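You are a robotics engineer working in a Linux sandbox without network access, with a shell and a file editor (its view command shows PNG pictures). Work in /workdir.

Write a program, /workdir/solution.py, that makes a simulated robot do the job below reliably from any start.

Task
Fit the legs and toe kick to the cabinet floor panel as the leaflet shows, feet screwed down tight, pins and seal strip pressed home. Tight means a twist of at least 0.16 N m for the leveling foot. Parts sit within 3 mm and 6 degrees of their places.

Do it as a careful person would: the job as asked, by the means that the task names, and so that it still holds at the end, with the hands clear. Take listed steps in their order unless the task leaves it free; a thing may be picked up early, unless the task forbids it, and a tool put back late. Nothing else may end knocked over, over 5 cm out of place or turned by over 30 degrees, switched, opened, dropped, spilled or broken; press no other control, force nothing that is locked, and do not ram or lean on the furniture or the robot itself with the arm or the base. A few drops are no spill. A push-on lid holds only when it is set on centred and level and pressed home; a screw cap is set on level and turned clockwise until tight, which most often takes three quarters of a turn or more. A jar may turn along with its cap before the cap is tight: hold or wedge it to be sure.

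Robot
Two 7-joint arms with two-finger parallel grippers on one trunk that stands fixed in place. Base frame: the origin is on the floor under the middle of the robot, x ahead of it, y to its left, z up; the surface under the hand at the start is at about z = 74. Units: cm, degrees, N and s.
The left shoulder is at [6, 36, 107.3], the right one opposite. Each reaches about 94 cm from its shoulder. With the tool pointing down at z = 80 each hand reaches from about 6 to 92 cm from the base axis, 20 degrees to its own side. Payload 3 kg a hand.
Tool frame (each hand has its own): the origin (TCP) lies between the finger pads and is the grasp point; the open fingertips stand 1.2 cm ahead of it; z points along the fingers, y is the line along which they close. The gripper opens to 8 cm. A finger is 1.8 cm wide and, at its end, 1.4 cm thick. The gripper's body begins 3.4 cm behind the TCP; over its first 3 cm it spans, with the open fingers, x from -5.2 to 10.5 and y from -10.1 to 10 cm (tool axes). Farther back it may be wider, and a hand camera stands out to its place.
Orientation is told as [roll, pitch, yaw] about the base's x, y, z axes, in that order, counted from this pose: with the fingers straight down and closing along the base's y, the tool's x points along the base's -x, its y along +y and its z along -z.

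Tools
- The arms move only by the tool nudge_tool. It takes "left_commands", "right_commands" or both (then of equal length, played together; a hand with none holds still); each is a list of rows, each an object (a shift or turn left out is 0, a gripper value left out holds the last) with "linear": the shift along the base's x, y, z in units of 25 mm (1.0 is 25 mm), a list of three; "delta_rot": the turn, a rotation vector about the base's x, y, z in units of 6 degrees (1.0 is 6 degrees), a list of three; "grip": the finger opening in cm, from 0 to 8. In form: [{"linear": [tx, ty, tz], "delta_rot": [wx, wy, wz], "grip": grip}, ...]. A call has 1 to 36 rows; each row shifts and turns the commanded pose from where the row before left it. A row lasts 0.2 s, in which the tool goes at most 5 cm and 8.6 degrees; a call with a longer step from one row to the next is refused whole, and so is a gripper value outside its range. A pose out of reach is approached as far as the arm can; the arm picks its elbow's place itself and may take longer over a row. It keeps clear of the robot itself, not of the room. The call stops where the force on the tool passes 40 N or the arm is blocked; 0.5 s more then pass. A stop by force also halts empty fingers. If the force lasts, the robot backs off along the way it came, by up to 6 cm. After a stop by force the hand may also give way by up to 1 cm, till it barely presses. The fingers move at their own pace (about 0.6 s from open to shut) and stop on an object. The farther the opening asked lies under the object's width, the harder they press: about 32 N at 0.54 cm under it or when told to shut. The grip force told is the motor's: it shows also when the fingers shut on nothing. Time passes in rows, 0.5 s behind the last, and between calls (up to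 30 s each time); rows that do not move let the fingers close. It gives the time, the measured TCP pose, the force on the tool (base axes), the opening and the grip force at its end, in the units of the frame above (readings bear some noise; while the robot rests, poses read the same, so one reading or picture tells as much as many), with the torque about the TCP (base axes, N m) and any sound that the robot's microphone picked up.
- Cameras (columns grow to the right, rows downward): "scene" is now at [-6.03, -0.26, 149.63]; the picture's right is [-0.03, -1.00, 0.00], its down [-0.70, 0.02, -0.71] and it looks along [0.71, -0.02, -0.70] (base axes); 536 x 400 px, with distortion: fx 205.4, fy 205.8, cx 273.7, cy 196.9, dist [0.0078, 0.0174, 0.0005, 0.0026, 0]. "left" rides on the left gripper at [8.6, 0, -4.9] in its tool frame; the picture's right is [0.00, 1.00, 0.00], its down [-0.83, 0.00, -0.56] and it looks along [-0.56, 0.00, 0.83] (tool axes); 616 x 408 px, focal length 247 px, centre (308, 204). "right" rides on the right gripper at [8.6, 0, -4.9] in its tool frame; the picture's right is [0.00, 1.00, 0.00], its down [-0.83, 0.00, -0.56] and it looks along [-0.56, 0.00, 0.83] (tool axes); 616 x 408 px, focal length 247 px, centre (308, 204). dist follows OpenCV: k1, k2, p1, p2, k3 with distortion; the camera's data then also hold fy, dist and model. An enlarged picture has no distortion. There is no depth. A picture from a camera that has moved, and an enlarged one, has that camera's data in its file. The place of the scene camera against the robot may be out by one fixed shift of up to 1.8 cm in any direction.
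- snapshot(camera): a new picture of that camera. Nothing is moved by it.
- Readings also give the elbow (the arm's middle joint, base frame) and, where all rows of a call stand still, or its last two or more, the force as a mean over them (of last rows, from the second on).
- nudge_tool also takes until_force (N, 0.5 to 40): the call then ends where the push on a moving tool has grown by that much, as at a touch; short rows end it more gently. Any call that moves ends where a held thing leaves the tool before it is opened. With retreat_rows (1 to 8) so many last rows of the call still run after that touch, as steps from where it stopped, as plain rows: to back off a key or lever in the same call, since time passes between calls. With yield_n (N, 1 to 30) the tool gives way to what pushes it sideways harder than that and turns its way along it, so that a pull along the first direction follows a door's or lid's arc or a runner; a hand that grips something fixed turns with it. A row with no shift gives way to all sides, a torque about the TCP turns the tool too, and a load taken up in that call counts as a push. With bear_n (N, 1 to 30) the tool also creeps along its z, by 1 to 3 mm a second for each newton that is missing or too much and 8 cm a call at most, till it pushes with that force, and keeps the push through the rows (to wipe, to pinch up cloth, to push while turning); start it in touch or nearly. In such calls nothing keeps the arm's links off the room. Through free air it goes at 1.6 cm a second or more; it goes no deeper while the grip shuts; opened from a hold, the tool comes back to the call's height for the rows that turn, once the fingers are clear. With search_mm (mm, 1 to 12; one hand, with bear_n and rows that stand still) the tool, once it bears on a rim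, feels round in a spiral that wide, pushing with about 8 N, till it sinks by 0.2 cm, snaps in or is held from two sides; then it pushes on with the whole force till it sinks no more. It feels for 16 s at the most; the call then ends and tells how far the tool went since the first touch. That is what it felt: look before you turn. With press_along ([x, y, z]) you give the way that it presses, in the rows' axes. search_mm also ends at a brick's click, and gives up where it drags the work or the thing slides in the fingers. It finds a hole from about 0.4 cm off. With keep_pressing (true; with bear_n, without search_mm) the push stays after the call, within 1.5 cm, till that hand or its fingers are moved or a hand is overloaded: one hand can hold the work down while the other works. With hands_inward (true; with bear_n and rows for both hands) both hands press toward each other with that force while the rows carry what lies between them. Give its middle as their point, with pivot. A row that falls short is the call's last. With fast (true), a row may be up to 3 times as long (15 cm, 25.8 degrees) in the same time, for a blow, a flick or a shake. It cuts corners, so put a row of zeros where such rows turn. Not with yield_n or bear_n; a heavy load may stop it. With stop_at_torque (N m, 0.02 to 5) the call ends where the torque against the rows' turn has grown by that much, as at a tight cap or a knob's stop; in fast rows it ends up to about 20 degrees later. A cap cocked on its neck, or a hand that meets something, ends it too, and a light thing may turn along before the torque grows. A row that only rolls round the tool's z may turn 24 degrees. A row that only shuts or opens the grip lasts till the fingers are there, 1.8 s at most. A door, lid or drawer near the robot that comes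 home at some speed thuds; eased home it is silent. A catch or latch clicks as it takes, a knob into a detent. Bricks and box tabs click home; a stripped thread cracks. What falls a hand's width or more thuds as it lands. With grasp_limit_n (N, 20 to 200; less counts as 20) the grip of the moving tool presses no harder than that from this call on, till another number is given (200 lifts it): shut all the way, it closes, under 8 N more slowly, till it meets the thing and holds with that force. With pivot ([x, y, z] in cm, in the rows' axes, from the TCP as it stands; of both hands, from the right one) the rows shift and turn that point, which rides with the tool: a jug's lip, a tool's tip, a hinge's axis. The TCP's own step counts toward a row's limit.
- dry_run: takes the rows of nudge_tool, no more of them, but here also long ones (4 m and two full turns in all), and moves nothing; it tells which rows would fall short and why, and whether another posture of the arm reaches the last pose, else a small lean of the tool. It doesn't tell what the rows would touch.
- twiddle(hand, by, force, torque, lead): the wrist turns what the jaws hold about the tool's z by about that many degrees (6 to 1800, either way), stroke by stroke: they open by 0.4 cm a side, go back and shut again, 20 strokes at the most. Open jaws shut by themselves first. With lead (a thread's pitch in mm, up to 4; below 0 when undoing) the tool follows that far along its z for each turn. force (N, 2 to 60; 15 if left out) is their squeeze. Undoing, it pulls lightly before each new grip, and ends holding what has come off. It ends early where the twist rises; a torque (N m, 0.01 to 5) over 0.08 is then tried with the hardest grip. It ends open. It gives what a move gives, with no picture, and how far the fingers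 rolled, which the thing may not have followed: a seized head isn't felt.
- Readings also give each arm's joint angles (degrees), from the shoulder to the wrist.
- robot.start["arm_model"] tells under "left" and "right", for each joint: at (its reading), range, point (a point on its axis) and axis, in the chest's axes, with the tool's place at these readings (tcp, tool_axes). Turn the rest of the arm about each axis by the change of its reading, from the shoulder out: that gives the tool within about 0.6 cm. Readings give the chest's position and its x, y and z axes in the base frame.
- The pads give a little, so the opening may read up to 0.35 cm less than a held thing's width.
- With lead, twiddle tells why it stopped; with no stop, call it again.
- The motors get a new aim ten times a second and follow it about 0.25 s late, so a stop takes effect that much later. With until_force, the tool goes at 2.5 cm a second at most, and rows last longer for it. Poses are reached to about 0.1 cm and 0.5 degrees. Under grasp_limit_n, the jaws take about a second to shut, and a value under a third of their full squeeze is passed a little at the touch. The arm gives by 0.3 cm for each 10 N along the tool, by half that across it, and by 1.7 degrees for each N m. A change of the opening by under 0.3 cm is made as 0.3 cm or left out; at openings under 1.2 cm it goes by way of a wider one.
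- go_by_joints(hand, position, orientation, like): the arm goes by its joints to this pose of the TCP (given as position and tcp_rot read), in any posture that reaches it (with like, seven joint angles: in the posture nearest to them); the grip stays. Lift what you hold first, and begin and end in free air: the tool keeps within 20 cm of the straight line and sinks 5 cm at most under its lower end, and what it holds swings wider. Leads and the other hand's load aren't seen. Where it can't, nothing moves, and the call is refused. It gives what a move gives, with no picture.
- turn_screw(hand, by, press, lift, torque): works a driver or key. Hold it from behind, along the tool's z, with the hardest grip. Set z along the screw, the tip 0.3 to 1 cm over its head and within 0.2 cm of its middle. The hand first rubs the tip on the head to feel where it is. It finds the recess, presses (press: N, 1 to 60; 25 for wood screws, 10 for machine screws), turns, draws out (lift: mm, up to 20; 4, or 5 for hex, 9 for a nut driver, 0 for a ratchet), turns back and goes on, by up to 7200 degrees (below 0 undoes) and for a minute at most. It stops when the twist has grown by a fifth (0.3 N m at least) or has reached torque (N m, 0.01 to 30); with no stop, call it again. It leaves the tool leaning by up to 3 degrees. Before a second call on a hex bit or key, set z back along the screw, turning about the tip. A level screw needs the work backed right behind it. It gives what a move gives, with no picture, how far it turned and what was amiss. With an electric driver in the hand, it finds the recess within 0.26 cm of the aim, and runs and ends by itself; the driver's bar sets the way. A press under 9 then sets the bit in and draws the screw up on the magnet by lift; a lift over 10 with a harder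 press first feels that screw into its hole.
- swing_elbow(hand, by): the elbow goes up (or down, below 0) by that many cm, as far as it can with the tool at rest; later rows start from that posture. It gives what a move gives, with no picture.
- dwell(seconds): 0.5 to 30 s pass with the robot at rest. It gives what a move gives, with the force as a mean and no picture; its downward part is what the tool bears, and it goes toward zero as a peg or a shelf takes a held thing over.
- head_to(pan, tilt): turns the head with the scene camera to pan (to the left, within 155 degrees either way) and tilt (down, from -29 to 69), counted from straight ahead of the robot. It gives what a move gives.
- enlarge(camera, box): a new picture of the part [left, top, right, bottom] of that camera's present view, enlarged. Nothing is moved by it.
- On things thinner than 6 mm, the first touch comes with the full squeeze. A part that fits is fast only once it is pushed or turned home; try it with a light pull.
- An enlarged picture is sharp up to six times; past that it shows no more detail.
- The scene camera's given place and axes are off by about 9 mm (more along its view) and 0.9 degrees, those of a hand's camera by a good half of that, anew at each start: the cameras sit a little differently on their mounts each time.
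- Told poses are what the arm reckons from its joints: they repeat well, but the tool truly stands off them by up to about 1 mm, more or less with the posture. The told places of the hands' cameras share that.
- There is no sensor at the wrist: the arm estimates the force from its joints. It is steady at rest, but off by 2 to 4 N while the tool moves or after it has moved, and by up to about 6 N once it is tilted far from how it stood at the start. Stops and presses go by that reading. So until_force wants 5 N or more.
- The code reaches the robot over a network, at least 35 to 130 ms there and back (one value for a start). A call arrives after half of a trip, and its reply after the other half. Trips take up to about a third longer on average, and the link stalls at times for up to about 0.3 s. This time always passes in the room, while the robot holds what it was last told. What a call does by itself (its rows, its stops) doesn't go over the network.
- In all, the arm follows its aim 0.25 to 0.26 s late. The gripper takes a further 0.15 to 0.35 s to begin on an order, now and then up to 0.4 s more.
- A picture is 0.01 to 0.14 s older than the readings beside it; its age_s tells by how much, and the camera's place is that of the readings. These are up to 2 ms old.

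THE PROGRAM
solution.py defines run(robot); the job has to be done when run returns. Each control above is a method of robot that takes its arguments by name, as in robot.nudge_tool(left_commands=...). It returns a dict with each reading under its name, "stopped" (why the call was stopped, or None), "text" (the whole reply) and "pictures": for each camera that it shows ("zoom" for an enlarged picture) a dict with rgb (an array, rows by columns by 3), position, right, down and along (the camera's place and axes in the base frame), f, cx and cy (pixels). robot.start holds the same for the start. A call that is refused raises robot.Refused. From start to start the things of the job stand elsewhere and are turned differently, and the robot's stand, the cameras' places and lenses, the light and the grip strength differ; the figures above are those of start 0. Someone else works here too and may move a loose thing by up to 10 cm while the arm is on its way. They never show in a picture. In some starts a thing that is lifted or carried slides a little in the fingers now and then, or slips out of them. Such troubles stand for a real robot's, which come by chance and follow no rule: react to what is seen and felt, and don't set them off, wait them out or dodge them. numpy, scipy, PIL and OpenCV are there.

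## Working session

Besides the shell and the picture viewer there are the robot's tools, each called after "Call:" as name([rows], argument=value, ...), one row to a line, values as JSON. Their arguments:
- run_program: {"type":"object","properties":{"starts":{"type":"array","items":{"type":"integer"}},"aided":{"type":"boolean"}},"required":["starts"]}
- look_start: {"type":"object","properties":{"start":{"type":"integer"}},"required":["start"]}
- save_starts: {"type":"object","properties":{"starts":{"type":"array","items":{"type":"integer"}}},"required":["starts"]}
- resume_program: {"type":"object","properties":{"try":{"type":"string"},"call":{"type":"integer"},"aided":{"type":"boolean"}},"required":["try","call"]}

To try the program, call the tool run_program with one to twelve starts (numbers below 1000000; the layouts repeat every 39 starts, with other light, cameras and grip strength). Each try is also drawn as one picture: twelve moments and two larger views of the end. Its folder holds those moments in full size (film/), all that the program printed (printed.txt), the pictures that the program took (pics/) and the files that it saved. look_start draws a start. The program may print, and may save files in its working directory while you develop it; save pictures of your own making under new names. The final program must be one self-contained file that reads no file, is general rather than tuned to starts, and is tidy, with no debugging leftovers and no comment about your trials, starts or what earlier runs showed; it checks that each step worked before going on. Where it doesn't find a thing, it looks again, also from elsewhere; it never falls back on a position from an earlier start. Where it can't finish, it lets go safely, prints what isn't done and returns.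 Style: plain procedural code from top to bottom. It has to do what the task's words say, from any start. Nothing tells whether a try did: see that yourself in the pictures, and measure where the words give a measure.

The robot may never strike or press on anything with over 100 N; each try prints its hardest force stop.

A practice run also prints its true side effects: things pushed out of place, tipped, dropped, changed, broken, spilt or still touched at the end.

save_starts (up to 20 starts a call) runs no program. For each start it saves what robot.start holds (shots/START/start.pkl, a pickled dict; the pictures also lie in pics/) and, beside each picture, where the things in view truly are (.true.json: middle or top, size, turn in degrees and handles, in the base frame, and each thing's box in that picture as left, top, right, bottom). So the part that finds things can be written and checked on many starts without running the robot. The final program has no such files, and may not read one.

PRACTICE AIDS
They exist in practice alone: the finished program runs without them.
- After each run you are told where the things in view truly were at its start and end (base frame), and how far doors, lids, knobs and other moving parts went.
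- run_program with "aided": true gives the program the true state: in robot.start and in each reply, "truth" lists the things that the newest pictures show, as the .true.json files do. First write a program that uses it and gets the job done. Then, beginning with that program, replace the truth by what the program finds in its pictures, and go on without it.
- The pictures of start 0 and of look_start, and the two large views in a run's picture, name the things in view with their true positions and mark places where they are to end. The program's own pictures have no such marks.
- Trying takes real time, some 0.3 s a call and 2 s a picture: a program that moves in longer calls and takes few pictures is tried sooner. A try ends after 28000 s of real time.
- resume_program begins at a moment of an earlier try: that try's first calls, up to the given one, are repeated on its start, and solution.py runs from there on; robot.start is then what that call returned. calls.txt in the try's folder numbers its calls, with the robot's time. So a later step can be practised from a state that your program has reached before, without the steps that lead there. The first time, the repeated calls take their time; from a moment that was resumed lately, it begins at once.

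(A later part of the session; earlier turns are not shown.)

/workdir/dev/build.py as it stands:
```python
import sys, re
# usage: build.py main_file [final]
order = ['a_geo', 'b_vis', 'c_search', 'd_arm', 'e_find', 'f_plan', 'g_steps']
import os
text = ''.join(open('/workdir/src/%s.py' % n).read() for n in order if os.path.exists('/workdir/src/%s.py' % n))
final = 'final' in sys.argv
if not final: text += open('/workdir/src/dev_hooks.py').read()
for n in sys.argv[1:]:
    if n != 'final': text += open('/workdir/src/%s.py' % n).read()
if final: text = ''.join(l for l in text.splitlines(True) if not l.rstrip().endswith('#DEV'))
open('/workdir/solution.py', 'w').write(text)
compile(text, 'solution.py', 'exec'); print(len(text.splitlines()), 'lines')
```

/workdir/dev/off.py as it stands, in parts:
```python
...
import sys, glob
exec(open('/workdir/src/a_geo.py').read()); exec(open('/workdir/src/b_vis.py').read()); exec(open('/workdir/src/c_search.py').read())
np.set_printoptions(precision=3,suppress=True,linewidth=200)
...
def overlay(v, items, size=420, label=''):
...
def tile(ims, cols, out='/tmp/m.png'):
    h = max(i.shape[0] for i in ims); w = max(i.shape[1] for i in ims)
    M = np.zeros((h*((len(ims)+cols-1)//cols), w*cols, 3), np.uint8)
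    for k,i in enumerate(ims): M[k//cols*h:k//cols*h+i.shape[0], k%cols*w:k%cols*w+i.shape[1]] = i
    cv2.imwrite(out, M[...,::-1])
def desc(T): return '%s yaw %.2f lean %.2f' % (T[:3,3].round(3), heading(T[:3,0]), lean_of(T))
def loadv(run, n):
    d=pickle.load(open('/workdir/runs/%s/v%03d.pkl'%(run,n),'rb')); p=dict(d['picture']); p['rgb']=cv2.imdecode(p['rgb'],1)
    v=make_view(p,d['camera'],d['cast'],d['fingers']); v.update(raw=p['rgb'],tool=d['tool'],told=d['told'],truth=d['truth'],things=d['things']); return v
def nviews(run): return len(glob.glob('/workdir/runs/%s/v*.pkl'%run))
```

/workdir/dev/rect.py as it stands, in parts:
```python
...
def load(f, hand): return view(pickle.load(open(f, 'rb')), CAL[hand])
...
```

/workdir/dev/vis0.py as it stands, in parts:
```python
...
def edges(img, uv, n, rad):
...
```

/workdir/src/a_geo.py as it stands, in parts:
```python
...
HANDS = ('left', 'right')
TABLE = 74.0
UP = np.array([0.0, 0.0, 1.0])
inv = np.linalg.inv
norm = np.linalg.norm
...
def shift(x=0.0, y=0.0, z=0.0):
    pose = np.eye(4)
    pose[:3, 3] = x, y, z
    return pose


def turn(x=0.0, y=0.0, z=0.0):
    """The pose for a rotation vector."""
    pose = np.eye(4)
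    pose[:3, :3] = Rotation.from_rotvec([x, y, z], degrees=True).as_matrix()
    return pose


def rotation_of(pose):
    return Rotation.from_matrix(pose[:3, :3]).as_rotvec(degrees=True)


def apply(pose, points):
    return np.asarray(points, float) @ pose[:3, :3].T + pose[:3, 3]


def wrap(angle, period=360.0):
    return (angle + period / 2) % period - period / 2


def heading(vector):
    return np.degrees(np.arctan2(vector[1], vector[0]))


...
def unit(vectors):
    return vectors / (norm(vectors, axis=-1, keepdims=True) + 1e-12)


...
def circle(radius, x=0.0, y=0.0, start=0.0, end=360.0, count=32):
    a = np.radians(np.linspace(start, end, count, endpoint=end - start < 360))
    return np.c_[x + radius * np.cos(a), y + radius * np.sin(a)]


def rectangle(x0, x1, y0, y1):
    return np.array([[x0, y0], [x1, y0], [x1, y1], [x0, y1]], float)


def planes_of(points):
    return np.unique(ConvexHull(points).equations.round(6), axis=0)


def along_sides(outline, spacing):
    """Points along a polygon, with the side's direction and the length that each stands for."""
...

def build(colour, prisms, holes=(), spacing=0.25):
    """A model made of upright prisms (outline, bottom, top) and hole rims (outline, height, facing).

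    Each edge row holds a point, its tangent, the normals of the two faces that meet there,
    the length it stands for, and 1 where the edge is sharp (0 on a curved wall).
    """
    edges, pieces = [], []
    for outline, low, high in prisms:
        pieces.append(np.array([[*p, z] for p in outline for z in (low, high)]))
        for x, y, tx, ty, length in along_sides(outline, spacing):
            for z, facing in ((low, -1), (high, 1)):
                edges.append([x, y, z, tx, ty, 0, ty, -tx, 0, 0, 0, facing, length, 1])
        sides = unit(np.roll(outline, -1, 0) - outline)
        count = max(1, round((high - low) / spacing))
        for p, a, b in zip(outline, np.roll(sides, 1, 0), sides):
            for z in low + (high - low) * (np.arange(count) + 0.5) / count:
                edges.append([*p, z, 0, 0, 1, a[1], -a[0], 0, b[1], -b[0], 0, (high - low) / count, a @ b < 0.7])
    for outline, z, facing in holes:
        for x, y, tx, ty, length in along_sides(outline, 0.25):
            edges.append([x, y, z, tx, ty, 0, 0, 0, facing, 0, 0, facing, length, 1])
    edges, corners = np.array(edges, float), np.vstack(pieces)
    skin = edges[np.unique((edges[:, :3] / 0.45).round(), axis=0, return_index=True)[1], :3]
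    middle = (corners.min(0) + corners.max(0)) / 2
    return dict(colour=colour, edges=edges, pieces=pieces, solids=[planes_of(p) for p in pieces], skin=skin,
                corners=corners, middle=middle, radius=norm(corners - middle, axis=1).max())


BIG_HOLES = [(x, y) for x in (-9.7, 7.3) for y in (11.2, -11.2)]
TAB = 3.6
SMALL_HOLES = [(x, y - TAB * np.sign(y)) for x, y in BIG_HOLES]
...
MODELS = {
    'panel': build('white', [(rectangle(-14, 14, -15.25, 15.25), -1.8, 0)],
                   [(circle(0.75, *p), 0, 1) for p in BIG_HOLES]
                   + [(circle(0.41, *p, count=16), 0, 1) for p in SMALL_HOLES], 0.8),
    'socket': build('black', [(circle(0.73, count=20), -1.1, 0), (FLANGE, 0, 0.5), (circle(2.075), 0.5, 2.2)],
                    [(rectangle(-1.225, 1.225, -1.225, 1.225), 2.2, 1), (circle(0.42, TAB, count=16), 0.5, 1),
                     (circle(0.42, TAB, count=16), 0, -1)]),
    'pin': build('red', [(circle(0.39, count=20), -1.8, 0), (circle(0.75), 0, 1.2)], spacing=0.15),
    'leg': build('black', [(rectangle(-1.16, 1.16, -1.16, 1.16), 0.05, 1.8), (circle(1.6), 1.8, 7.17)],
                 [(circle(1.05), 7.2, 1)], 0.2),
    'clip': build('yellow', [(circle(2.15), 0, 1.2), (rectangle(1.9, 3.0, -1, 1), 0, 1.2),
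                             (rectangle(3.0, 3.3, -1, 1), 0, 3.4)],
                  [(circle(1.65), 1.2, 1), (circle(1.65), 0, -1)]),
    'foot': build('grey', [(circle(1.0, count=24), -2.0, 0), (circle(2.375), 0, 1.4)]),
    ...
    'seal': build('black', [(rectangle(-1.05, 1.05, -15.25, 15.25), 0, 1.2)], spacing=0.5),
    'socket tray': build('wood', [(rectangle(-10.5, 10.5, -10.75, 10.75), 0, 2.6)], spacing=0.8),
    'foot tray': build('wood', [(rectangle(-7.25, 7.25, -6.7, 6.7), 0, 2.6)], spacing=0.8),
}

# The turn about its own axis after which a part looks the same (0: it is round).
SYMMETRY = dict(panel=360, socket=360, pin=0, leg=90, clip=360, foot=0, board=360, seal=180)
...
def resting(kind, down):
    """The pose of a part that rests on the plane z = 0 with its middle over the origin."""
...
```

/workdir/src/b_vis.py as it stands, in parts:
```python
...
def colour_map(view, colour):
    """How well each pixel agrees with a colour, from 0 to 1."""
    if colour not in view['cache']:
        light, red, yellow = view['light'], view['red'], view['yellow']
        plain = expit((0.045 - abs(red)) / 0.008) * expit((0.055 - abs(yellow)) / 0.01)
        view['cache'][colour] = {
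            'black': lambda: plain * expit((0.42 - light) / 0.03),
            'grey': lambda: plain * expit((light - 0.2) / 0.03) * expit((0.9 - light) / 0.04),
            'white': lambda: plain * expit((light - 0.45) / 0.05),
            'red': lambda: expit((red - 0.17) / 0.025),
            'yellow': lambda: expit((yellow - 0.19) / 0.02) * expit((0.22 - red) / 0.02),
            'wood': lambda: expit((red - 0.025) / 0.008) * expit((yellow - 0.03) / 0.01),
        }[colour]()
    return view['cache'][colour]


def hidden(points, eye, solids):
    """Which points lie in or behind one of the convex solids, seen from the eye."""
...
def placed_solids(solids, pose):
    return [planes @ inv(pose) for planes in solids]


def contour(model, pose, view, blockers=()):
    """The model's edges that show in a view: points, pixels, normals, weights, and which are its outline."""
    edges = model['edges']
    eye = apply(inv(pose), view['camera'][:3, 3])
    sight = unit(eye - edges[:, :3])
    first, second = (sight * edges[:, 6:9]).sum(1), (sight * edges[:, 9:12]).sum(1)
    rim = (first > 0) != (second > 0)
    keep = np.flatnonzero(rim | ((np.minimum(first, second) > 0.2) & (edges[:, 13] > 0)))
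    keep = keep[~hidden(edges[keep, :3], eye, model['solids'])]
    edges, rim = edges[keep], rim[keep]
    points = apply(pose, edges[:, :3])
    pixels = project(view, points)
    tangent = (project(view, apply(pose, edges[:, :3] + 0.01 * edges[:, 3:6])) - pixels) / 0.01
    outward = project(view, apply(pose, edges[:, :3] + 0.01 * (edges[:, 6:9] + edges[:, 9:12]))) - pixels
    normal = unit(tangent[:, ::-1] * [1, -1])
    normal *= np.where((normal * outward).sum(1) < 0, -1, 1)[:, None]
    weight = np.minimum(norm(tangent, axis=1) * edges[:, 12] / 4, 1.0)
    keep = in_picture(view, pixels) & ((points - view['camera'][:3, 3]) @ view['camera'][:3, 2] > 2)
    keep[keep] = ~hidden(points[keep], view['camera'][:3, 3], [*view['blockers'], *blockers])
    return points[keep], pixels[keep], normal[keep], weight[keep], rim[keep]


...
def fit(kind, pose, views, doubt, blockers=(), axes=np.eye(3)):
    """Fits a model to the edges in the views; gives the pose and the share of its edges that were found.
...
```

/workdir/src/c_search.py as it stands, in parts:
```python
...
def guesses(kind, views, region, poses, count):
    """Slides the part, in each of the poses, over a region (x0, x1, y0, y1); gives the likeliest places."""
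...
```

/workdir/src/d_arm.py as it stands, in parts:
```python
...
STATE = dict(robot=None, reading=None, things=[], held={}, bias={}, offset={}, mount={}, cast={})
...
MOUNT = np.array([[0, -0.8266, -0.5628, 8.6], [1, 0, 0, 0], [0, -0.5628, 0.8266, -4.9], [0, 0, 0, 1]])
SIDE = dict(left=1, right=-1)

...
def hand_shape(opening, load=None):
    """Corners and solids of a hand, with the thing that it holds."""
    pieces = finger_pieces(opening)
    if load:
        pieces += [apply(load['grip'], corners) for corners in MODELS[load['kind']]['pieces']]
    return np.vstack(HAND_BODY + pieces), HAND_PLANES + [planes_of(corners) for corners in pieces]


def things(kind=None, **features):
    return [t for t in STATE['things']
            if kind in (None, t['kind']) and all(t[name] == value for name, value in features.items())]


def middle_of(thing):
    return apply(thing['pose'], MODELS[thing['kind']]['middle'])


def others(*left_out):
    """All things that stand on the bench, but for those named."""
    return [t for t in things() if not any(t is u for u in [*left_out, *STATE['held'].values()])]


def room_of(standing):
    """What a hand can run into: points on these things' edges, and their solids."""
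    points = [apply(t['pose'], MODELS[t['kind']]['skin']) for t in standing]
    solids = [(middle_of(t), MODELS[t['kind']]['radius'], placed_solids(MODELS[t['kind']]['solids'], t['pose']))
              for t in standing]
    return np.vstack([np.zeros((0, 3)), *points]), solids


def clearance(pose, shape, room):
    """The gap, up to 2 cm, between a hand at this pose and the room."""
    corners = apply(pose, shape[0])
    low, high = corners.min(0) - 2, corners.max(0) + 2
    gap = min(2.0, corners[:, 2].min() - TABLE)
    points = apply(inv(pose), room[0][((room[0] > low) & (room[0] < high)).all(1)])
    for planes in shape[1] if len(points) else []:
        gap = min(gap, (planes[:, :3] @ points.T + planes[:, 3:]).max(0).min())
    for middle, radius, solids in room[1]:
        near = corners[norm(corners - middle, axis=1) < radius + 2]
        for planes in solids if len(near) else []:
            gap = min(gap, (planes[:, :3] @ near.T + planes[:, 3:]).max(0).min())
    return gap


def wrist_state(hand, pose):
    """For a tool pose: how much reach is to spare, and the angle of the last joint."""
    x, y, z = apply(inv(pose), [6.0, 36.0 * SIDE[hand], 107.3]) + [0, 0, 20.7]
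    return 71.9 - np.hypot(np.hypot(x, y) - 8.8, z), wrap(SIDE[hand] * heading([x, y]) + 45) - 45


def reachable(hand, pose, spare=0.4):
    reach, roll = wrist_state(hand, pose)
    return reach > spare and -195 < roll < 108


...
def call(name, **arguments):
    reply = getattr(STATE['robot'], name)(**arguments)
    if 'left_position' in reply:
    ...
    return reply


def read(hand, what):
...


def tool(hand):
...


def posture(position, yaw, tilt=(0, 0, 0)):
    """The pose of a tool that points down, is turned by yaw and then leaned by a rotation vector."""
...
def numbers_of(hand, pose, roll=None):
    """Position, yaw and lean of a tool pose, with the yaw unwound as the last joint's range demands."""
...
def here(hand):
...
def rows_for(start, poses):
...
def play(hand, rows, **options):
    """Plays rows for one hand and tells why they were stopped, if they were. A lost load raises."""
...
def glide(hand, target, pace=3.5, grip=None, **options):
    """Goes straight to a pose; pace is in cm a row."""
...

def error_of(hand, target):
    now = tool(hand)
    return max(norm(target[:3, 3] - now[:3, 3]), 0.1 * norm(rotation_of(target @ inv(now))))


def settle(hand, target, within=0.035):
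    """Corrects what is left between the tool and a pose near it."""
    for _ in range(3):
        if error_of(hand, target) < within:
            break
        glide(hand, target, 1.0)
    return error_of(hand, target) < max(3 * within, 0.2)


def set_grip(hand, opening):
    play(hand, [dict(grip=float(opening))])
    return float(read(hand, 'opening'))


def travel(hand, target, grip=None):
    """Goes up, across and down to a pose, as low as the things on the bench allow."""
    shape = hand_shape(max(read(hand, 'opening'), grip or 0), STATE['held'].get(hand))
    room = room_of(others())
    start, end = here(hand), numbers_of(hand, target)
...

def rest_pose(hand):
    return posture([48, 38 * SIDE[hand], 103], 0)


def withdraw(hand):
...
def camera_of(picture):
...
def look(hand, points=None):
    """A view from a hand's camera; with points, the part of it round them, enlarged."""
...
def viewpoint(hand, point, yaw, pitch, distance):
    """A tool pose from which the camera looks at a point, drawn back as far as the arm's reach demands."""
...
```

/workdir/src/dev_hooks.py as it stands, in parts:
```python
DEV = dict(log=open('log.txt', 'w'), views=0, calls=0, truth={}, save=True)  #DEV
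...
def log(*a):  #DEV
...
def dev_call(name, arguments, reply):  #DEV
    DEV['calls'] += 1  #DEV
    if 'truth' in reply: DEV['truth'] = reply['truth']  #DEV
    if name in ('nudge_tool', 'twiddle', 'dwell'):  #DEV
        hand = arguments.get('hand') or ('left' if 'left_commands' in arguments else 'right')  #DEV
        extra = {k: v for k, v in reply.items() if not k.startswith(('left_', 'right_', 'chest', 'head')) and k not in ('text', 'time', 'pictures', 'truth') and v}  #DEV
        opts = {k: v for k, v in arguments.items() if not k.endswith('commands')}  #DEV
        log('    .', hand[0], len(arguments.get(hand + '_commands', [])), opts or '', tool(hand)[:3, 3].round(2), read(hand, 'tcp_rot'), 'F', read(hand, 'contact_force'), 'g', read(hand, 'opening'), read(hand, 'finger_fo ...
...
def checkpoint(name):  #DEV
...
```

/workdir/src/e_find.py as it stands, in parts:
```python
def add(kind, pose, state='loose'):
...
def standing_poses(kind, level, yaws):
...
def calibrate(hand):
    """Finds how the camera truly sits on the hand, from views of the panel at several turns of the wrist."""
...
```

```bash
cd /workdir/src && grep -h SLIP ../runs/009_start*/printed.txt | head; python3 - <<'E'
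import json,glob,numpy as np
for k in range(20):
    L={tuple(t['centre']) for f in glob.glob('/workdir/shots/%d/pics/*.true.json'%k) for t in json.load(open(f))['things'] if t['name']=='cabinet leg'}
    print(k,sorted(round(float(np.hypot(c[0]-6,c[1]-36)),1) for c in L)[-2:],end='; ')
s=open('a_geo.py').read()
s=s.replace('''def build(colour, prisms, holes=(), spacing=0.25):
    """A model made of upright prisms (outline, bottom, top) and hole rims (outline, height, facing).
''','''def build(colour, prisms, rims=(), spacing=0.25):
    """A model made of upright prisms (outline, bottom, top) and rims on their faces (outline, height, facing, weight).
''')
s=s.replace('''    for outline, z, facing in holes:
        for x, y, tx, ty, length in along_sides(outline, 0.25):
            edges.append([x, y, z, tx, ty, 0, 0, 0, facing, 0, 0, facing, length, 1])''','''    for outline, z, facing, weight in rims:
        for x, y, tx, ty, length in along_sides(outline, spacing):
            edges.append([x, y, z, tx, ty, 0, 0, 0, facing, 0, 0, facing, length * weight, 1])''')
s=s.replace('''[(circle(0.75, *p), 0, 1) for p in BIG_HOLES]
                   + [(circle(0.41, *p, count=16), 0, 1) for p in SMALL_HOLES], 0.8),''','''[(circle(0.75, *p), 0, 1, 4) for p in BIG_HOLES]
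                   + [(circle(0.41, *p, count=16), 0, 1, 4) for p in SMALL_HOLES]
                   + [(np.array([[12.8, -15.0], [12.8, 15.0]]), 0, 1, 0.5)], 0.8),''')
s=s.replace("2.2, 1), (circle(0.42, TAB, count=16), 0.5, 1),\n                     (circle(0.42, TAB, count=16), 0, -1)]","2.2, 1, 1.5), (circle(0.42, TAB, count=16), 0.5, 1, 2),\n                     (circle(0.42, TAB, count=16), 0, -1, 2)]")
s=s.replace("[(circle(1.05), 7.2, 1)]","[(circle(1.05), 7.2, 1, 1.5)]").replace("[(circle(1.65), 1.2, 1), (circle(1.65), 0, -1)]","[(circle(1.65), 1.2, 1, 1), (circle(1.65), 0, -1, 1)]")
s=s.replace("""0, 2.6)], spacing=0.8),
}""","""0, 2.6)], spacing=0.8),
    'rest': build('wood', [(rectangle(-3.1, 3.1, -11, 11), 0, 0.6)]
                  + [(rectangle(x, x + 0.9, y - 1.2, y + 1.2), 0.6, 1.9) for x in (-1.8, 0.9) for y in (-6.5, 6.5)]),
    'leaflet': build('white', [(np.array([[0, 0], [19.2, 0], [14.85, 25.7]]), -21, 21)], spacing=0.8),
}""")
open('a_geo.py','w').write(s)
s=open('b_vis.py').read()
s=s.replace("expit((0.42 - light) / 0.03)","expit((0.5 - light) / 0.04)")
open('b_vis.py','w').write(s)
E
cat >> e_find.py <<'E'


def blockers_for(*parts):
    """The solids of the other things that can hide these parts."""
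    return [planes for t in things() if t['state'] != 'lost' and not any(t is part for part in parts)
            for planes in placed_solids(MODELS[t['kind']]['solids'], t['pose'])]


def overlaps(kind, pose, standing):
    """Whether a part at this pose would take up room that another part has."""
    points = apply(pose, 0.8 * MODELS[kind]['skin'] + 0.2 * MODELS[kind]['middle'])
    return any(((planes[:, :3] @ points.T + planes[:, 3:]).max(0) < 0).mean() > 0.12
               for t in standing if t['kind'] in GRASPS and t['state'] != 'lost'
               for planes in placed_solids([planes_of(MODELS[t['kind']]['corners'])], t['pose']))


def discover(kind, views, region, poses, wanted, tilt=0.3):
    """Looks for parts of a kind that are not yet known, and adds up to so many of them."""
    doubt = [0.25, 0.25, 0.07 + 0.03 * tilt, tilt, tilt, max(min(15 / MODELS[kind]['radius'], 5), tilt)]
    trials = [pose for pose in guesses(kind, views, region, poses, 60) if not overlaps(kind, pose, things())]
    found = []
    while trials and len(found) < wanted:
        blockers = blockers_for()
        fits = sorted((fit(kind, pose, views, doubt, blockers) for pose in trials[:14]), key=lambda f: -f[1])
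        pose, score = max([fit(kind, pose, views, doubt, blockers) for pose, _ in fits[:3]] + fits[:1],
                          key=lambda f: f[1])
        log('discover', kind, desc(pose), score, len(trials))  #DEV
        if score < SURE or overlaps(kind, pose, things()):
            trials = trials[14:]
            continue
        found.append(add(kind, pose))
        trials = [pose for pose in trials if not overlaps(kind, pose, found)]
    return found


SURE = 0.4


def views_of(hand, point, turns):
    views = []
    withdraw(OTHER[hand])
    for ahead, yaw, pitch in turns:
        travel(hand, viewpoint(hand, point + [ahead, 0, 0], yaw * SIDE[hand], pitch, 31), 8)
        views.append(look(hand))
    return views


# For each hand: its kinds of part, how many, how high their lowest points stand, and their likely turns.
STOCK = dict(left=[('socket', 4, 1.5, range(0, 360, 12)), ('pin', 4, 0.8, [0]), ('leg', 4, 0, range(0, 90, 15))],
             right=[('foot', 4, 0.6, [0]), ('clip', 2, 0, range(0, 360, 12)),
                    ('seal', 1, 0, np.arange(66, 115, 1.5)), ('board', 1, 0.6, np.arange(66, 115, 1.5))])


def survey(hand):
    """Finds the parts on one hand's side of the bench, and what they stand in; gives the views."""
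    side, views = SIDE[hand], []
    for turns in ([(-8, 0, 0), (8, 0, 0), (0, -100, 10)], [(-4, 50, 0), (6, -150, 25)], [(-8, -60, 0), (12, -30, -15)]):
        views += views_of(hand, np.array([74, 31 * side, TABLE + 2]), turns)
        for kind, count, height, yaws in STOCK[hand]:
            if len(things(kind)) < count:
                discover(kind, views[-3:], (48, 102, *sorted([8 * side, 52 * side])),
                         standing_poses(kind, TABLE + height, yaws), count - len(things(kind)))
        if all(len(things(kind)) == count for kind, count, _, _ in STOCK[hand]):
            return views
    raise RuntimeError(f'not all the parts on the {hand} were found')


def note_fixtures(views):
    """Adds the trays and the board's rest, which lie under their parts, and the leaflet on its stand."""
    sockets, feet = [np.array([t['pose'][:3, 3] for t in things(kind)]) * [1, 1, 0] for kind in ('socket', 'foot')]
    across = np.mean([t['pose'][:3, 1] for t in things('socket')], 0)
    add('socket tray', shift(*sockets.mean(0)) @ turn(z=heading(across)) @ shift(2.8, -1.15, TABLE), 'fixed')
    spokes = feet - feet.mean(0)
    yaw = np.degrees(np.angle(-((spokes[:, 0] + 1j * spokes[:, 1]) ** 4).sum())) / 4
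    add('foot tray', shift(*feet.mean(0)) @ turn(z=yaw) @ shift(z=TABLE), 'fixed')
    add('rest', things('board')[0]['pose'] @ shift(z=-0.6), 'fixed')
    poses = [shift(z=TABLE) @ turn(z=yaw) @ resting('leaflet', (0, -1, 0)) for yaw in np.arange(-20, 21, 2.0)]
    fits = [fit('leaflet', pose, views, [0.5, 0.5, 0.1, 0.1, 0.5, 1], blockers_for())
            for pose in guesses('leaflet', views, (92, 112, -25, 25), poses, 10)]
    log('leaflet', [(desc(p), round(s, 2)) for p, s in sorted(fits, key=lambda f: -f[1])[:2]])  #DEV
    if fits:
        add('leaflet', max(fits, key=lambda f: f[1])[0], 'fixed')
E
sed -i "s/^SIDE = dict(left=1, right=-1)/SIDE, OTHER = dict(left=1, right=-1), dict(left='right', right='left')/" d_arm.py
cat > f_plan.py <<'E'
GRASPS = dict(socket=0,pin=0,leg=0,clip=0,foot=0,board=0,seal=0)
E
cd ../dev && python3 - <<'E'
s=open('off.py').read()
s=s.replace("exec(open('/workdir/src/c_search.py').read())","[exec(open('/workdir/src/%s.py'%n).read(),globals()) for n in ('c_search','d_arm','e_find','f_plan')]\nlog=lambda *a: print('  ',*[round(x,2) if isinstance(x,float) else x for x in a])")
open('off.py','w').write(s)
E
cat > t5.py <<'E'
from off import *
import off
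for s in map(int,sys.argv[1:]):
    r='010_start%d'%s; n=nviews(r); print('==',s); t0=time.time()
    V=dict(left=[loadv(r,k) for k in (n-15,n-14,n-13)],right=[loadv(r,k) for k in (n-3,n-2,n-1)])
    STATE['things']=[dict(t) for t in V['left'][0]['things']]
    out=[]
    off.log=lambda *a: out.append('%s %.2f'%(a[1],a[3])) if a[0]=='discover' else print(*a)
    for hand in HANDS:
        for kind,count,height,yaws in STOCK[hand]:
            side=SIDE[hand]
            discover(kind,V[hand],(48,102,*sorted([8*side,52*side])),standing_poses(kind,TABLE+height,yaws),count+1)
    print(', '.join(out))
    note_fixtures([loadv(r,k) for k in (n-12,n,n-13,n-1)])
    print(len(things()), time.time()-t0)
    ims=[overlay(v,[(t['kind'],t['pose']) for t in things()],600) for v in (V['left'][2],V['right'][0],loadv(r,n))]
    tile(ims,3,'/tmp/s%d.png'%s)
E
(python3 t5.py 1 2 3 > /tmp/a.txt & python3 t5.py 4 5 6 > /tmp/b.txt; wait); cat /tmp/a.txt /tmp/b.txt; python3 mont.py /tmp/m.png 1 0.9 /tmp/s1.png /tmp/s2.png /tmp/s4.png
```

```text
6 cabinet leg t 142.5 open 3.15 0.0 25.6 shift [28.92 26.91 -9.68] 90 SLIP
1 leg socket t 17.3 open 4.09 0.0 18.0 shift [-1.01  8.91 -9.12] 0 SLIP
4 leg socket t 96.9 open 4.03 4.03 37.6 shift [-0.02  0.   -0.22] 1 SLIP
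0 [78.4, 80.2]; 1 [84.1, 86.3]; 2 [85.1, 88.5]; 3 [79.2, 83.2]; 4 [83.5, 88.4]; 5 [86.3, 88.3]; 6 [86.4, 87.2]; 7 [81.3, 86.2]; 8 [75.8, 85.0]; 9 [83.6, 86.3]; 10 [80.1, 89.1]; 11 [79.5, 84.8]; 12 [85.3, 89.3]; 13 [81.3, 83.0]; 14 [80.5, 85.0]; 15 [83.6, 85.6]; 16 [81.2, 87.0]; 17 [84.5, 89.8]; 18 [80.0, 80.1]; 19 [86.0, 89.9]; == 1
socket 0.76, socket 0.75, socket 0.72, socket 0.72, socket 0.25, pin 0.70, pin 0.67, pin 0.64, pin 0.60, leg 0.67, leg 0.64, leg 0.63, leg 0.62, leg 0.21, foot 0.63, foot 0.63, foot 0.63, foot 0.62, foot 0.33, foot 0.27, foot 0.17, clip 0.71, clip 0.69, clip 0.25, seal 0.76, board 0.67, board 0.46
leaflet [('[93.345 -4.971 74.12 ] yaw 0.56 lean 90.61', np.float64(0.71)), ('[93.344 -4.972 74.12 ] yaw 0.57 lean 90.61', np.float64(0.71))]
26 98.33118104934692
== 2
socket 0.70, socket 0.69, socket 0.67, socket 0.67, socket 0.23, pin 0.64, pin 0.62, pin 0.59, pin 0.56, leg 0.55, leg 0.54, leg 0.51, leg 0.51, leg 0.14, foot 0.66, foot 0.66, foot 0.64, foot 0.62, foot 0.27, foot 0.26, foot 0.24, clip 0.63, clip 0.62, clip 0.20, seal 0.68, seal 0.25, board 0.59, board 0.41
leaflet [('[91.5   -3.046 74.485] yaw 2.25 lean 89.89', np.float64(0.74)), ('[91.5   -3.046 74.485] yaw 2.25 lean 89.89', np.float64(0.74))]
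26 95.64458513259888
== 3
socket 0.70, socket 0.70, socket 0.69, socket 0.68, socket 0.25, pin 0.69, pin 0.67, pin 0.65, pin 0.63, leg 0.60, leg 0.60, leg 0.60, leg 0.57, foot 0.67, foot 0.66, foot 0.66, foot 0.61, foot 0.33, foot 0.33, foot 0.33, clip 0.73, clip 0.71, clip 0.22, seal 0.78, seal 0.25, board 0.67, board 0.50
leaflet [('[91.433  4.283 74.309] yaw -5.92 lean 89.78', np.float64(0.61)), ('[91.434  4.283 74.309] yaw -5.92 lean 89.77', np.float64(0.61))]
26 85.01120018959045
== 4
socket 0.78, socket 0.76, socket 0.73, socket 0.73, socket 0.21, pin 0.66, pin 0.66, pin 0.61, pin 0.59, leg 0.69, leg 0.68, leg 0.69, leg 0.68, leg 0.25, foot 0.65, foot 0.64, foot 0.62, foot 0.60, foot 0.36, foot 0.27, foot 0.23, clip 0.69, clip 0.65, seal 0.78, seal 0.18, board 0.62, board 0.44
leaflet [('[ 90.304 -11.473  74.256] yaw -1.73 lean 89.68', np.float64(0.69)), ('[ 90.657 -11.418  74.016] yaw -0.79 lean 90.34', np.float64(0.67))]
26 94.06542682647705
== 5
socket 0.71, socket 0.67, socket 0.67, socket 0.67, socket 0.29, pin 0.69, pin 0.67, pin 0.65, pin 0.62, leg 0.60, leg 0.60, leg 0.59, leg 0.58, leg 0.23, foot 0.51, foot 0.51, foot 0.49, foot 0.49, foot 0.24, clip 0.67, clip 0.66, clip 0.26, seal 0.60, board 0.63, board 0.44
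leaflet [('[91.612 -9.669 74.351] yaw -1.03 lean 89.61', np.float64(0.63)), ('[91.612 -9.67  74.351] yaw -1.02 lean 89.61', np.float64(0.63))]
26 90.58453297615051
== 6
socket 0.74, socket 0.70, socket 0.70, socket 0.65, socket 0.19, pin 0.68, pin 0.67, pin 0.65, pin 0.62, leg 0.67, leg 0.64, leg 0.64, leg 0.60, foot 0.64, foot 0.62, foot 0.60, foot 0.58, foot 0.25, foot 0.23, foot 0.18, clip 0.70, clip 0.68, clip 0.21, seal 0.72, board 0.68, board 0.48
leaflet [('[93.04  -1.208 74.408] yaw -0.23 lean 89.69', np.float64(0.65)), ('[93.624 -0.95  74.01 ] yaw 0.16 lean 90.07', np.float64(0.64))]
26 89.39609742164612
```

```bash
cd /workdir/src && python3 - <<'E'
s=open('b_vis.py').read()
s=s.replace("""    keep[keep] = ~hidden(points[keep], view['camera'][:3, 3], [*view['blockers'], *blockers])
""","""    keep[keep] = ~hidden(points[keep], view['camera'][:3, 3],
                         view['blockers'] + in_the_way(model, pose, view['camera'][:3, 3], blockers))
""")
s=s.replace('''def contour(model''','''def in_the_way(model, pose, eye, blockers):
    """The solids of those blockers (middle, radius, solids) that lie near the line of sight to a model."""
    sight = apply(pose, model['middle']) - eye
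    return [planes for middle, radius, solids in blockers for planes in solids
            if norm(eye + sight * np.clip((middle - eye) @ sight / (sight @ sight), 0, 1) - middle)
            < radius + model['radius']]


def contour(model''')
open('b_vis.py','w').write(s)
s=open('e_find.py').read()
i=s.index('def blockers_for'); j=s.index('def overlaps')
s=s[:i]+'''def blockers_for(*parts):
    """The other things that can hide these parts."""
    return solids_of([t for t in things() if t['state'] != 'lost' and not any(t is part for part in parts)])


'''+s[j:]
open('e_find.py','w').write(s)
s=open('d_arm.py').read()
i=s.index('def room_of'); j=s.index('def clearance')
s=s[:i]+'''def solids_of(standing):
    return [(middle_of(t), MODELS[t['kind']]['radius'], placed_solids(MODELS[t['kind']]['solids'], t['pose']))
            for t in standing]


def room_of(standing):
    """What a hand can run into: points on these things' edges, and their solids."""
    points = [apply(t['pose'], MODELS[t['kind']]['skin']) for t in standing]
    return np.vstack([np.zeros((0, 3)), *points]), solids_of(standing)


'''+s[j:]
i=s.index('def error_of'); j=s.index('def set_grip')
s=s[:i]+'''def error_of(hand, target):
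    now = tool(hand)
    return max(norm(target[:3, 3] - now[:3, 3]), 0.2 * norm(rotation_of(target @ inv(now))))


def step_to(hand, target, pace, **options):
    """A short, exact move. Turns smaller than the play in the joints are left out."""
    now = tool(hand)
    if norm(rotation_of(target @ inv(now))) > 0.6:
        return glide(hand, target, pace, **options)
    count = int(np.ceil(norm(target[:3, 3] - now[:3, 3]) / pace + 1e-6))
    return play(hand, [dict(linear=list((target[:3, 3] - now[:3, 3]) / count / 2.5))] * count, **options)


def settle(hand, target, within):
    """Corrects what is left between the tool and a pose near it."""
    for _ in range(2):
        if error_of(hand, target) > within:
            step_to(hand, target, 1.0)
    return error_of(hand, target) < max(2 * within, 0.3)


'''+s[j:]
s=s.replace('''def rest_pose(hand):''','''def arm_can(hand, targets):
    """Asks the robot whether the arm can go through these poses from where it is."""
    stops = [here(hand), *(numbers_of(hand, target) for target in targets)]
    numbers = np.vstack([np.linspace(a, b, 9)[1:] for a, b in zip(stops, stops[1:])])
    rows = rows_for(tool(hand), [posture(n[:3], n[3], n[4:]) for n in numbers])
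    reply = call('dry_run', **{f'{hand}_commands': rows})
    log('dry', reply['text'])  #DEV
    return f'{hand} hand would fall short' not in reply


def rest_pose(hand):''')
s=s.replace("def reachable(hand, pose, spare=0.4):\n    reach, roll = wrist_state(hand, pose)\n    return reach > spare and -195 < roll < 108\n",
'''def strain(hand, pose):
    """How near a tool pose is to the arm's limits: 0 is easy, and more than 9 cannot be done."""
    reach, roll = wrist_state(hand, pose)
    if reach < 0.15 or not -195 < roll < 108 or pose[2, 2] > -0.55:
        return 99.0
    return 0.6 * max(0, 1 - reach / 1.5) + max(0, abs(roll + 45) - 125) / 40
''')
s=s.replace("return [t for t in things() if not any(t is u for u in [*left_out, *STATE['held'].values()])]","return [t for t in things() if not any(t is u for u in [*left_out, *STATE['held'].values()])]")
open('d_arm.py','w').write(s)
E
cat > f_plan.py <<'E'


# ---------------------------------------------------------------- choosing a grasp

ANY = range(0, 360, 15)
RING = [a for a in ANY if 50 < a % 180 < 130]

# Where a part may be held: a point in it, its width there, the directions in which the fingers may close
# (from the part's x), and how far above that point the tool's centre may stand. The best come first.
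GRASPS = {
    'socket': [((0, 0, 1.6), 4.15, ANY, (0.4, 0.7, 0)), ((0, 0, 0.25), 4.76, (90, 270), (0, 0.5))],
    'pin': [((0, 0, 0.6), 1.5, ANY, (0.8, 0.95)), ((0, 0, 1.0), 1.5, ANY, (0.9, 0))],
    'leg': [((0, 0, 6.2), 3.2, ANY, (0, 0.6)), ((0, 0, 4.8), 3.2, ANY, (0.2,)), ((0, 0, 2.9), 3.2, ANY, (0.2,))],
    'clip': [((0, 0, 0.6), 4.3, RING, (0.85, 1.1, 0)), ((0.575, 0, 0.6), 5.45, (0, 180), (0.85, 1.1, 0))],
    'foot': [((0, 0, 0.7), 4.75, ANY, (0.75, 1.0, 0))],
    'board': [((0, 0, 7.2), 1.6, (0, 180), (0,))],
    'seal': [((0, 0, 0.6), 2.1, (0, 180), (0.85, 1.1))],
}
PITCHES = (0, 12, -12, 24, -24, 34, -34, 41, -41, 45, -45, 49, -49, 54, -54)
HOVER = 4.5


def grasps_of(kind, pose):
    """All ways to hold a part that lies in this pose: cost, the tool's pose in the part's frame, width."""
    up, options = pose[2, :3], []
    for rank, (centre, width, directions, lifts) in enumerate(GRASPS[kind]):
        level = heading(up) + 90
        start = wrap(level, 15) if abs(up[2]) < 0.99 and len(directions) > 2 else 0
        for direction in directions:
            closing = turn(z=start + direction)[:3, 0]
            if abs(closing @ up) > 0.14:
                continue
            ahead = unit((up @ closing) * closing - up)
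            upright = np.eye(4)
            upright[:3, :3] = np.c_[np.cross(closing, ahead), closing, ahead]
            options += [(0.4 * rank + 0.2 * k + abs(pitch) / 25 + 2 * abs(closing @ up),
                         shift(*(centre - lift * ahead)) @ upright @ turn(y=pitch), width)
                        for k, lift in enumerate(lifts) for pitch in PITCHES]
    return sorted(options, key=lambda option: option[0])


def hindrance(hand, pose, opening, room, memo):
    """What it costs to come down to a tool pose with the fingers this far open; more than 9 cannot be done."""
    key = (hand, opening, id(room), (pose.round(2) + 0.0).tobytes())
    if key not in memo:
        cost = max(strain(hand, pose), strain(hand, shift(z=HOVER) @ pose))
        if opening not in memo:
            memo[opening] = hand_shape(opening)
        gaps = []
        for lift in (0, 1.0, 2.5, HOVER):
            if cost < 9:
                gaps.append(clearance(shift(z=lift) @ pose, memo[opening], room))
                cost += 99 * (gaps[-1] < 0.1)
        memo[key] = cost + (max(0, 1 - min(gaps[1:])) if cost < 9 else 0)
    return memo[key]


def ways_to_take(hand, kind, pose, room, memo):
    """Yields the grasps of a part that the hand can come down to: least cost, cost, grasp, width, opening."""
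    alone = room_of([dict(kind=kind, pose=pose)])
    for least, grasp, width in grasps_of(kind, pose):
        for extra, cost in ((1.4, 0), (0.8, 0.5)):
            cost += hindrance(hand, pose @ grasp, width + extra, room, memo)
            if cost < 9 and all(clearance(shift(z=lift) @ pose @ grasp, hand_shape(width + gap), alone) > 0.08
                                for lift, gap in ((0, 0.3), (0, extra), (1.0, extra), (2.5, extra))):
                yield least, least + cost, grasp, width, width + extra
                break


def best_move(hand, takes, pose, goals, room, memo, barred=()):
    """The cheapest grasp and goal (cost, pose of the part) with which a part can be taken and put there."""
    best = dict(cost=9.0)
    for least, cost, grasp, width, opening in takes:
        if least >= best['cost']:
            break
        roll = wrist_state(hand, pose @ grasp)[1]
        cost += abs(roll - read(hand, 'joint angles')[6]) / 700
        cost += sum(penalty for other, penalty in barred if norm(other - pose @ grasp) < 0.35)
        for index, (extra, goal) in enumerate(goals):
            total = cost + extra + abs(wrist_state(hand, goal @ grasp)[1] - roll) / 500
            if total < best['cost']:
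                total += hindrance(hand, goal @ grasp, width + 0.8, room, memo)
            if total < best['cost']:
                best = dict(cost=total, hand=hand, grasp=grasp, width=width, opening=opening, goal=goal, index=index)
    return best if 'hand' in best else None
E
cat > g_steps.py <<'E'


# ---------------------------------------------------------------- taking a part and setting it in its place

POCKET_FLOOR = 0.5
# For each kind: the hand that fits it, how far above its place it first meets its mate, and how far
# above its place it may be let go.
FITTING = dict(socket=('left', 1.1, 0), pin=('left', 1.8, 1.0), leg=('left', 1.7, 0), clip=('right', 5.5, 1.6),
               foot=('right', 2.0, 2.0), board=('right', 2.1, 0), seal=('right', 1.0, 1.0))


def panel():
    return things('panel')[0]


def move_panel(pose):
    """Takes note that the panel, with all that is on it, now lies at this pose."""
    change = pose @ inv(panel()['pose'])
    for thing in [panel(), *things(state='fitted')]:
        thing['pose'] = change @ thing['pose']


def on_panel(kind, corner):
    return things(kind, state='fitted', corner=corner)[0]


def level_pose(pose):
    return shift(*pose[:3, 3]) @ turn(z=heading(pose[:3, 0]))


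def place_of(kind, corner):
    """Where a part belongs, from the part that receives it."""
    x, y = BIG_HOLES[corner]
    if kind == 'socket':
        return panel()['pose'] @ shift(x, y) @ turn(z=-90 * np.sign(y))
    if kind in ('pin', 'leg'):
        return level_pose(on_panel('socket', corner)['pose']) @ (shift(TAB, 0, 0.5) if kind == 'pin' else shift(z=POCKET_FLOOR))


def refit(thing, views, doubt, least=0.3):
    """Fits a known thing to views anew; tells whether it was seen there."""
    pose, score = fit(thing['kind'], thing['pose'], views, doubt, blockers_for(thing))
    log('refit', thing['kind'], 'by', (pose[:3, 3] - thing['pose'][:3, 3]), rotation_of(pose @ inv(thing['pose'])).round(1), 'score', score)  #DEV
    if score < least:
        return False
    if thing['kind'] == 'panel':
        move_panel(level_pose(pose))
    else:
        thing['pose'] = pose
    return True


def refit_held(hand, view):
    """Measures how the held part sits in the fingers. It slides most readily downward, and turns between the pads."""
    part = STATE['held'][hand]
    across = view['tool'][:3, 1]
    axes = np.c_[unit(np.cross(across, UP)), across, np.cross(unit(np.cross(across, UP)), across)]
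    pose, score = fit(part['kind'], view['tool'] @ part['grip'], [view], [0.07, 0.05, 0.15, 0.5, 1.0, 2.0], (), axes)
    log('held', part['kind'], 'by', (inv(view['tool']) @ pose)[:3, 3] - part['grip'][:3, 3], rotation_of(inv(view['tool']) @ pose @ inv(part['grip'])).round(1), 'score', score)  #DEV
    if score > 0.25:
        part.update(grip=inv(view['tool']) @ pose, pose=pose)
    return score > 0.25


def choose(part, goals):
    """How to take a part to one of its goals."""
    hand, memo, room = FITTING[part['kind']][0], {}, room_of(others(part))
    barred = part.setdefault('barred', [])
    for _ in range(6):
        move = best_move(hand, ways_to_take(hand, part['kind'], part['pose'], room, memo), part['pose'], goals, room, memo, barred)
        if move is None:
            break
        poses = [shift(z=HOVER) @ part['pose'] @ move['grasp'], part['pose'] @ move['grasp'], shift(z=HOVER) @ move['goal'] @ move['grasp'], move['goal'] @ move['grasp']]
        log('choose', part['kind'], 'cost', move['cost'], numbers_of(hand, poses[1]).round(1), numbers_of(hand, poses[3]).round(1), 'open', move['opening'])  #DEV
        if max(pose[2, 2] for pose in poses) < -0.98 or arm_can(hand, poses):
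            return move
        barred.append((poses[1], 9.0))
    raise RuntimeError(f"no way to take the {part['kind']} was found")


def take(part, move):
    """Looks at a part from just above and, if it lies where it was, takes it and lifts it."""
    hand, before = move['hand'], part['pose']
    withdraw(OTHER[hand])
    travel(hand, shift(z=HOVER) @ before @ move['grasp'], move['opening'])
    if not refit(part, [look(hand)], [0.2, 0.2, 0.07, 0.4, 0.4, min(12 / MODELS[part['kind']]['radius'], 3)]):
        part['state'] = 'lost'
        raise RuntimeError(f"the {part['kind']} is not where it was")
    target = part['pose'] @ move['grasp']
    if not (step_to(hand, shift(z=1.6) @ target, 1.0, until_force=12) or step_to(hand, target, 0.5, until_force=10)):
        pass
    if error_of(hand, target) > 0.3:
        glide(hand, shift(z=HOVER) @ tool(hand))
        raise RuntimeError(f"the fingers met something on their way to the {part['kind']}")
    width = set_grip(hand, 0)
    if not -0.45 < width - move['width'] < 0.25:
        set_grip(hand, move['opening'])
        glide(hand, shift(z=HOVER) @ tool(hand))
        raise RuntimeError(f"the {part['kind']} did not come to lie between the fingers")
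    grip = inv(tool(hand)) @ part['pose']
    grip[1, 3] -= (grip @ move['grasp'])[1, 3]
    part.update(grip=grip, width=width, state='held')
    STATE['held'][hand] = part
    glide(hand, shift(z=2.5) @ tool(hand), 0.8)


def let_go(hand, state):
    part = STATE['held'].pop(hand)
    part.update(pose=tool(hand) @ part['grip'], state=state)
    set_grip(hand, part['width'] + 0.9)
    glide(hand, shift(z=HOVER) @ tool(hand), 1.5)


def height_over(hand, goal):
    return (tool(hand) @ STATE['held'][hand]['grip'])[2, 3] - goal[2, 3]


def lower(hand, goal, entry, stop):
    """Lowers the held part into its mate until it is stop above its goal, feeling for the way in if it catches."""
    def over(height):
        return shift(z=height) @ goal @ inv(STATE['held'][hand]['grip'])

    step_to(hand, over(entry + 0.9), 1.0, until_force=12)
    step_to(hand, over(entry + 0.25), 0.4, until_force=10)
    log('at entry', (tool(hand) @ inv(over(entry + 0.25)))[:3, 3] * 0 + tool(hand)[:3, 3] - over(entry + 0.25)[:3, 3], rotation_of(tool(hand) @ inv(over(0))).round(1))  #DEV
    step_to(hand, over(stop - 0.2), 0.25, until_force=9)
    log('lowered', height_over(hand, goal), tool(hand)[:3, 3] - over(0)[:3, 3])  #DEV
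    if height_over(hand, goal) > max(stop, entry - 0.5):
        play(hand, [{}] * 5, bear_n=10, search_mm=4, press_along=[0, 0, -1])
        log('searched', height_over(hand, goal), tool(hand)[:3, 3] - over(0)[:3, 3])  #DEV
    return height_over(hand, goal)


def variants(kind, place):
    return [place @ turn(z=yaw) for yaw in range(0, 360, SYMMETRY[kind] or 15)]


def set_in(part, corner):
    kind = part['kind']
    _, entry, early = FITTING[kind]
    move = choose(part, [(0, shift(z=early) @ place) for place in variants(kind, place_of(kind, corner))])
    take(part, move)
    hand = move['hand']
    goal = variants(kind, place_of(kind, corner))[move['index']]
    travel(hand, shift(z=entry + 2.0) @ goal @ inv(part['grip']))
    view = look(hand)
    refit_held(hand, view)
    refit(panel(), [view], [0.15, 0.15, 0.08, 0.01, 0.01, 0.5])
    if kind != 'socket':
        refit(on_panel('socket', corner), [view], [0.06, 0.06, 0.04, 0.1, 0.1, 1.0])
    goal = variants(kind, place_of(kind, corner))[move['index']]
    left = lower(hand, goal, entry, early)
    part['corner'] = corner
    let_go(hand, 'fitted')
    return left
E
cat > x_test2.py <<'E'


def truth_of(part):  #DEV
    c = middle_of(part); T = DEV['truth']
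    return min(T, key=lambda t: norm(np.array(t['centre']) - c)) if T else None


def begin(robot):
    STATE.update(robot=robot, reading=robot.start)
    for hand in HANDS:
        STATE['bias'][hand] = (camera_of(robot.start['pictures'][hand]) @ inv(MOUNT))[:3, 3] - read(hand, 'position')
        STATE['offset'][hand], STATE['mount'][hand] = np.zeros(3), np.eye(4)
    views = []
    for hand in HANDS[::-1]:
        withdraw(OTHER[hand])
        calibrate(hand)
        views += views_of(hand, np.array([88, 8 * SIDE[hand], TABLE + 6]), [(0, 0, -15)]) + survey(hand)[2:3]
    note_fixtures(views)


def pull_panel():
    goal = shift(62.3, panel()['pose'][1, 3] * 0.3 - 0.5, panel()['pose'][2, 3])
    holds = {}
    for hand, corner, yaw in (('left', 0, -90), ('right', 1, -75)):
        travel(hand, posture(apply(place_of('socket', corner), [0, 0, 2 + HOVER]), yaw), 5.8)
        refit(panel(), [look(hand)], [0.15, 0.15, 0.08, 0.01, 0.01, 0.5])
        holds[hand] = posture(apply(place_of('socket', corner), [0, 0, 2]), yaw)
        step_to(hand, holds[hand], 1.0, until_force=12)
    call('nudge_tool', left_commands=[dict(grip=0)], right_commands=[dict(grip=0)])
    start = panel()['pose']
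    yaw = heading(start[:3, 0])
    poses = [shift(*(start[:3, 3] + s * (goal - start)[:3, 3])) @ turn(z=yaw * (1 - s)) @ inv(start) for s in np.linspace(0, 1, 21)[1:]]
    r = call('nudge_tool', **{f'{hand}_commands': rows_for(tool(hand), [p @ tool(hand) for p in poses]) for hand in HANDS})
    log(r['text'])
    move_panel(goal)
    call('nudge_tool', left_commands=[dict(grip=5.6)], right_commands=[dict(grip=5.6)])
    call('nudge_tool', **{f'{hand}_commands': [dict(linear=[0, 0, 0.7])] * 4 for hand in HANDS})
    withdraw('right')
    refit(panel(), [look('left')], [0.3, 0.3, 0.08, 0.01, 0.01, 1])


def nearest(kind):
    return min(things(kind, state='loose'), key=lambda t: t['pose'][0, 3] + 0.3 * abs(t['pose'][1, 3]))


def run(robot):
    t0 = time.time()
    begin(robot)
    log('real', time.time() - t0)
    checkpoint('survey')
    for corner in (0, 1, 2, 3):
        if corner == 2:
            checkpoint('pull')
            pull_panel()
        part = nearest('socket')
        set_in(part, corner)
        v = look('left')
        refit(panel(), [v], [0.1, 0.1, 0.08, 0.01, 0.01, 0.5])
        refit(part, [v], [0.1, 0.1, 0.1, 0.5, 0.5, 1.5])
        log('RESULT', desc(inv(place_of('socket', corner)) @ part['pose']), truth_of(part))
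    call('dwell', seconds=0.5)
    checkpoint('sockets')
    for corner in (0, 1):
        part = nearest('pin')
        set_in(part, corner)
        v = look('left')
        refit(part, [v], [0.1, 0.1, 0.4, 0.5, 0.5, 1.5])
        log('RESULT', desc(inv(place_of('pin', corner)) @ part['pose']), truth_of(part))
        set_grip('left', 0)
        n = here('left')
        top = posture(apply(place_of('pin', corner), [0, 0, 2.4]), n[3])
        step_to('left', shift(z=1.5) @ top, 1.0)
        step_to('left', top, 0.2, until_force=6)
        for f in (10, 20, 30):
            play('left', [{}] * 6, bear_n=f)
            log('pressed', f, tool('left')[2, 3] - top[2, 3])
        glide('left', shift(z=HOVER) @ top)
        set_grip('left', 4)
        v = look('left')
        refit(part, [v], [0.1, 0.1, 0.4, 0.5, 0.5, 1.5])
        log('RESULT', desc(inv(place_of('pin', corner)) @ part['pose']), truth_of(part))
    call('dwell', seconds=0.5)
    checkpoint('pins')
    log('real', time.time() - t0)
E
sed -i "s/all(t\[name\] == value for/all(t.get(name) == value for/" d_arm.py
sed -i "s/if not k.startswith(('left_', 'right_', 'chest', 'head'))/if not k.startswith(('left_', 'right_', 'chest', 'head', 'stopped in', 'left joints', 'right joints'))/; s/extra = {k: v for k, v in reply.items()/extra = {k: str(v).split('; the commanded')[0].replace('the force on the tool changed by as much as was asked', 'FORCE') for k, v in reply.items()/" dev_hooks.py
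cd .. && python3 dev/build.py x_test2
```

```text
1178 lines
```

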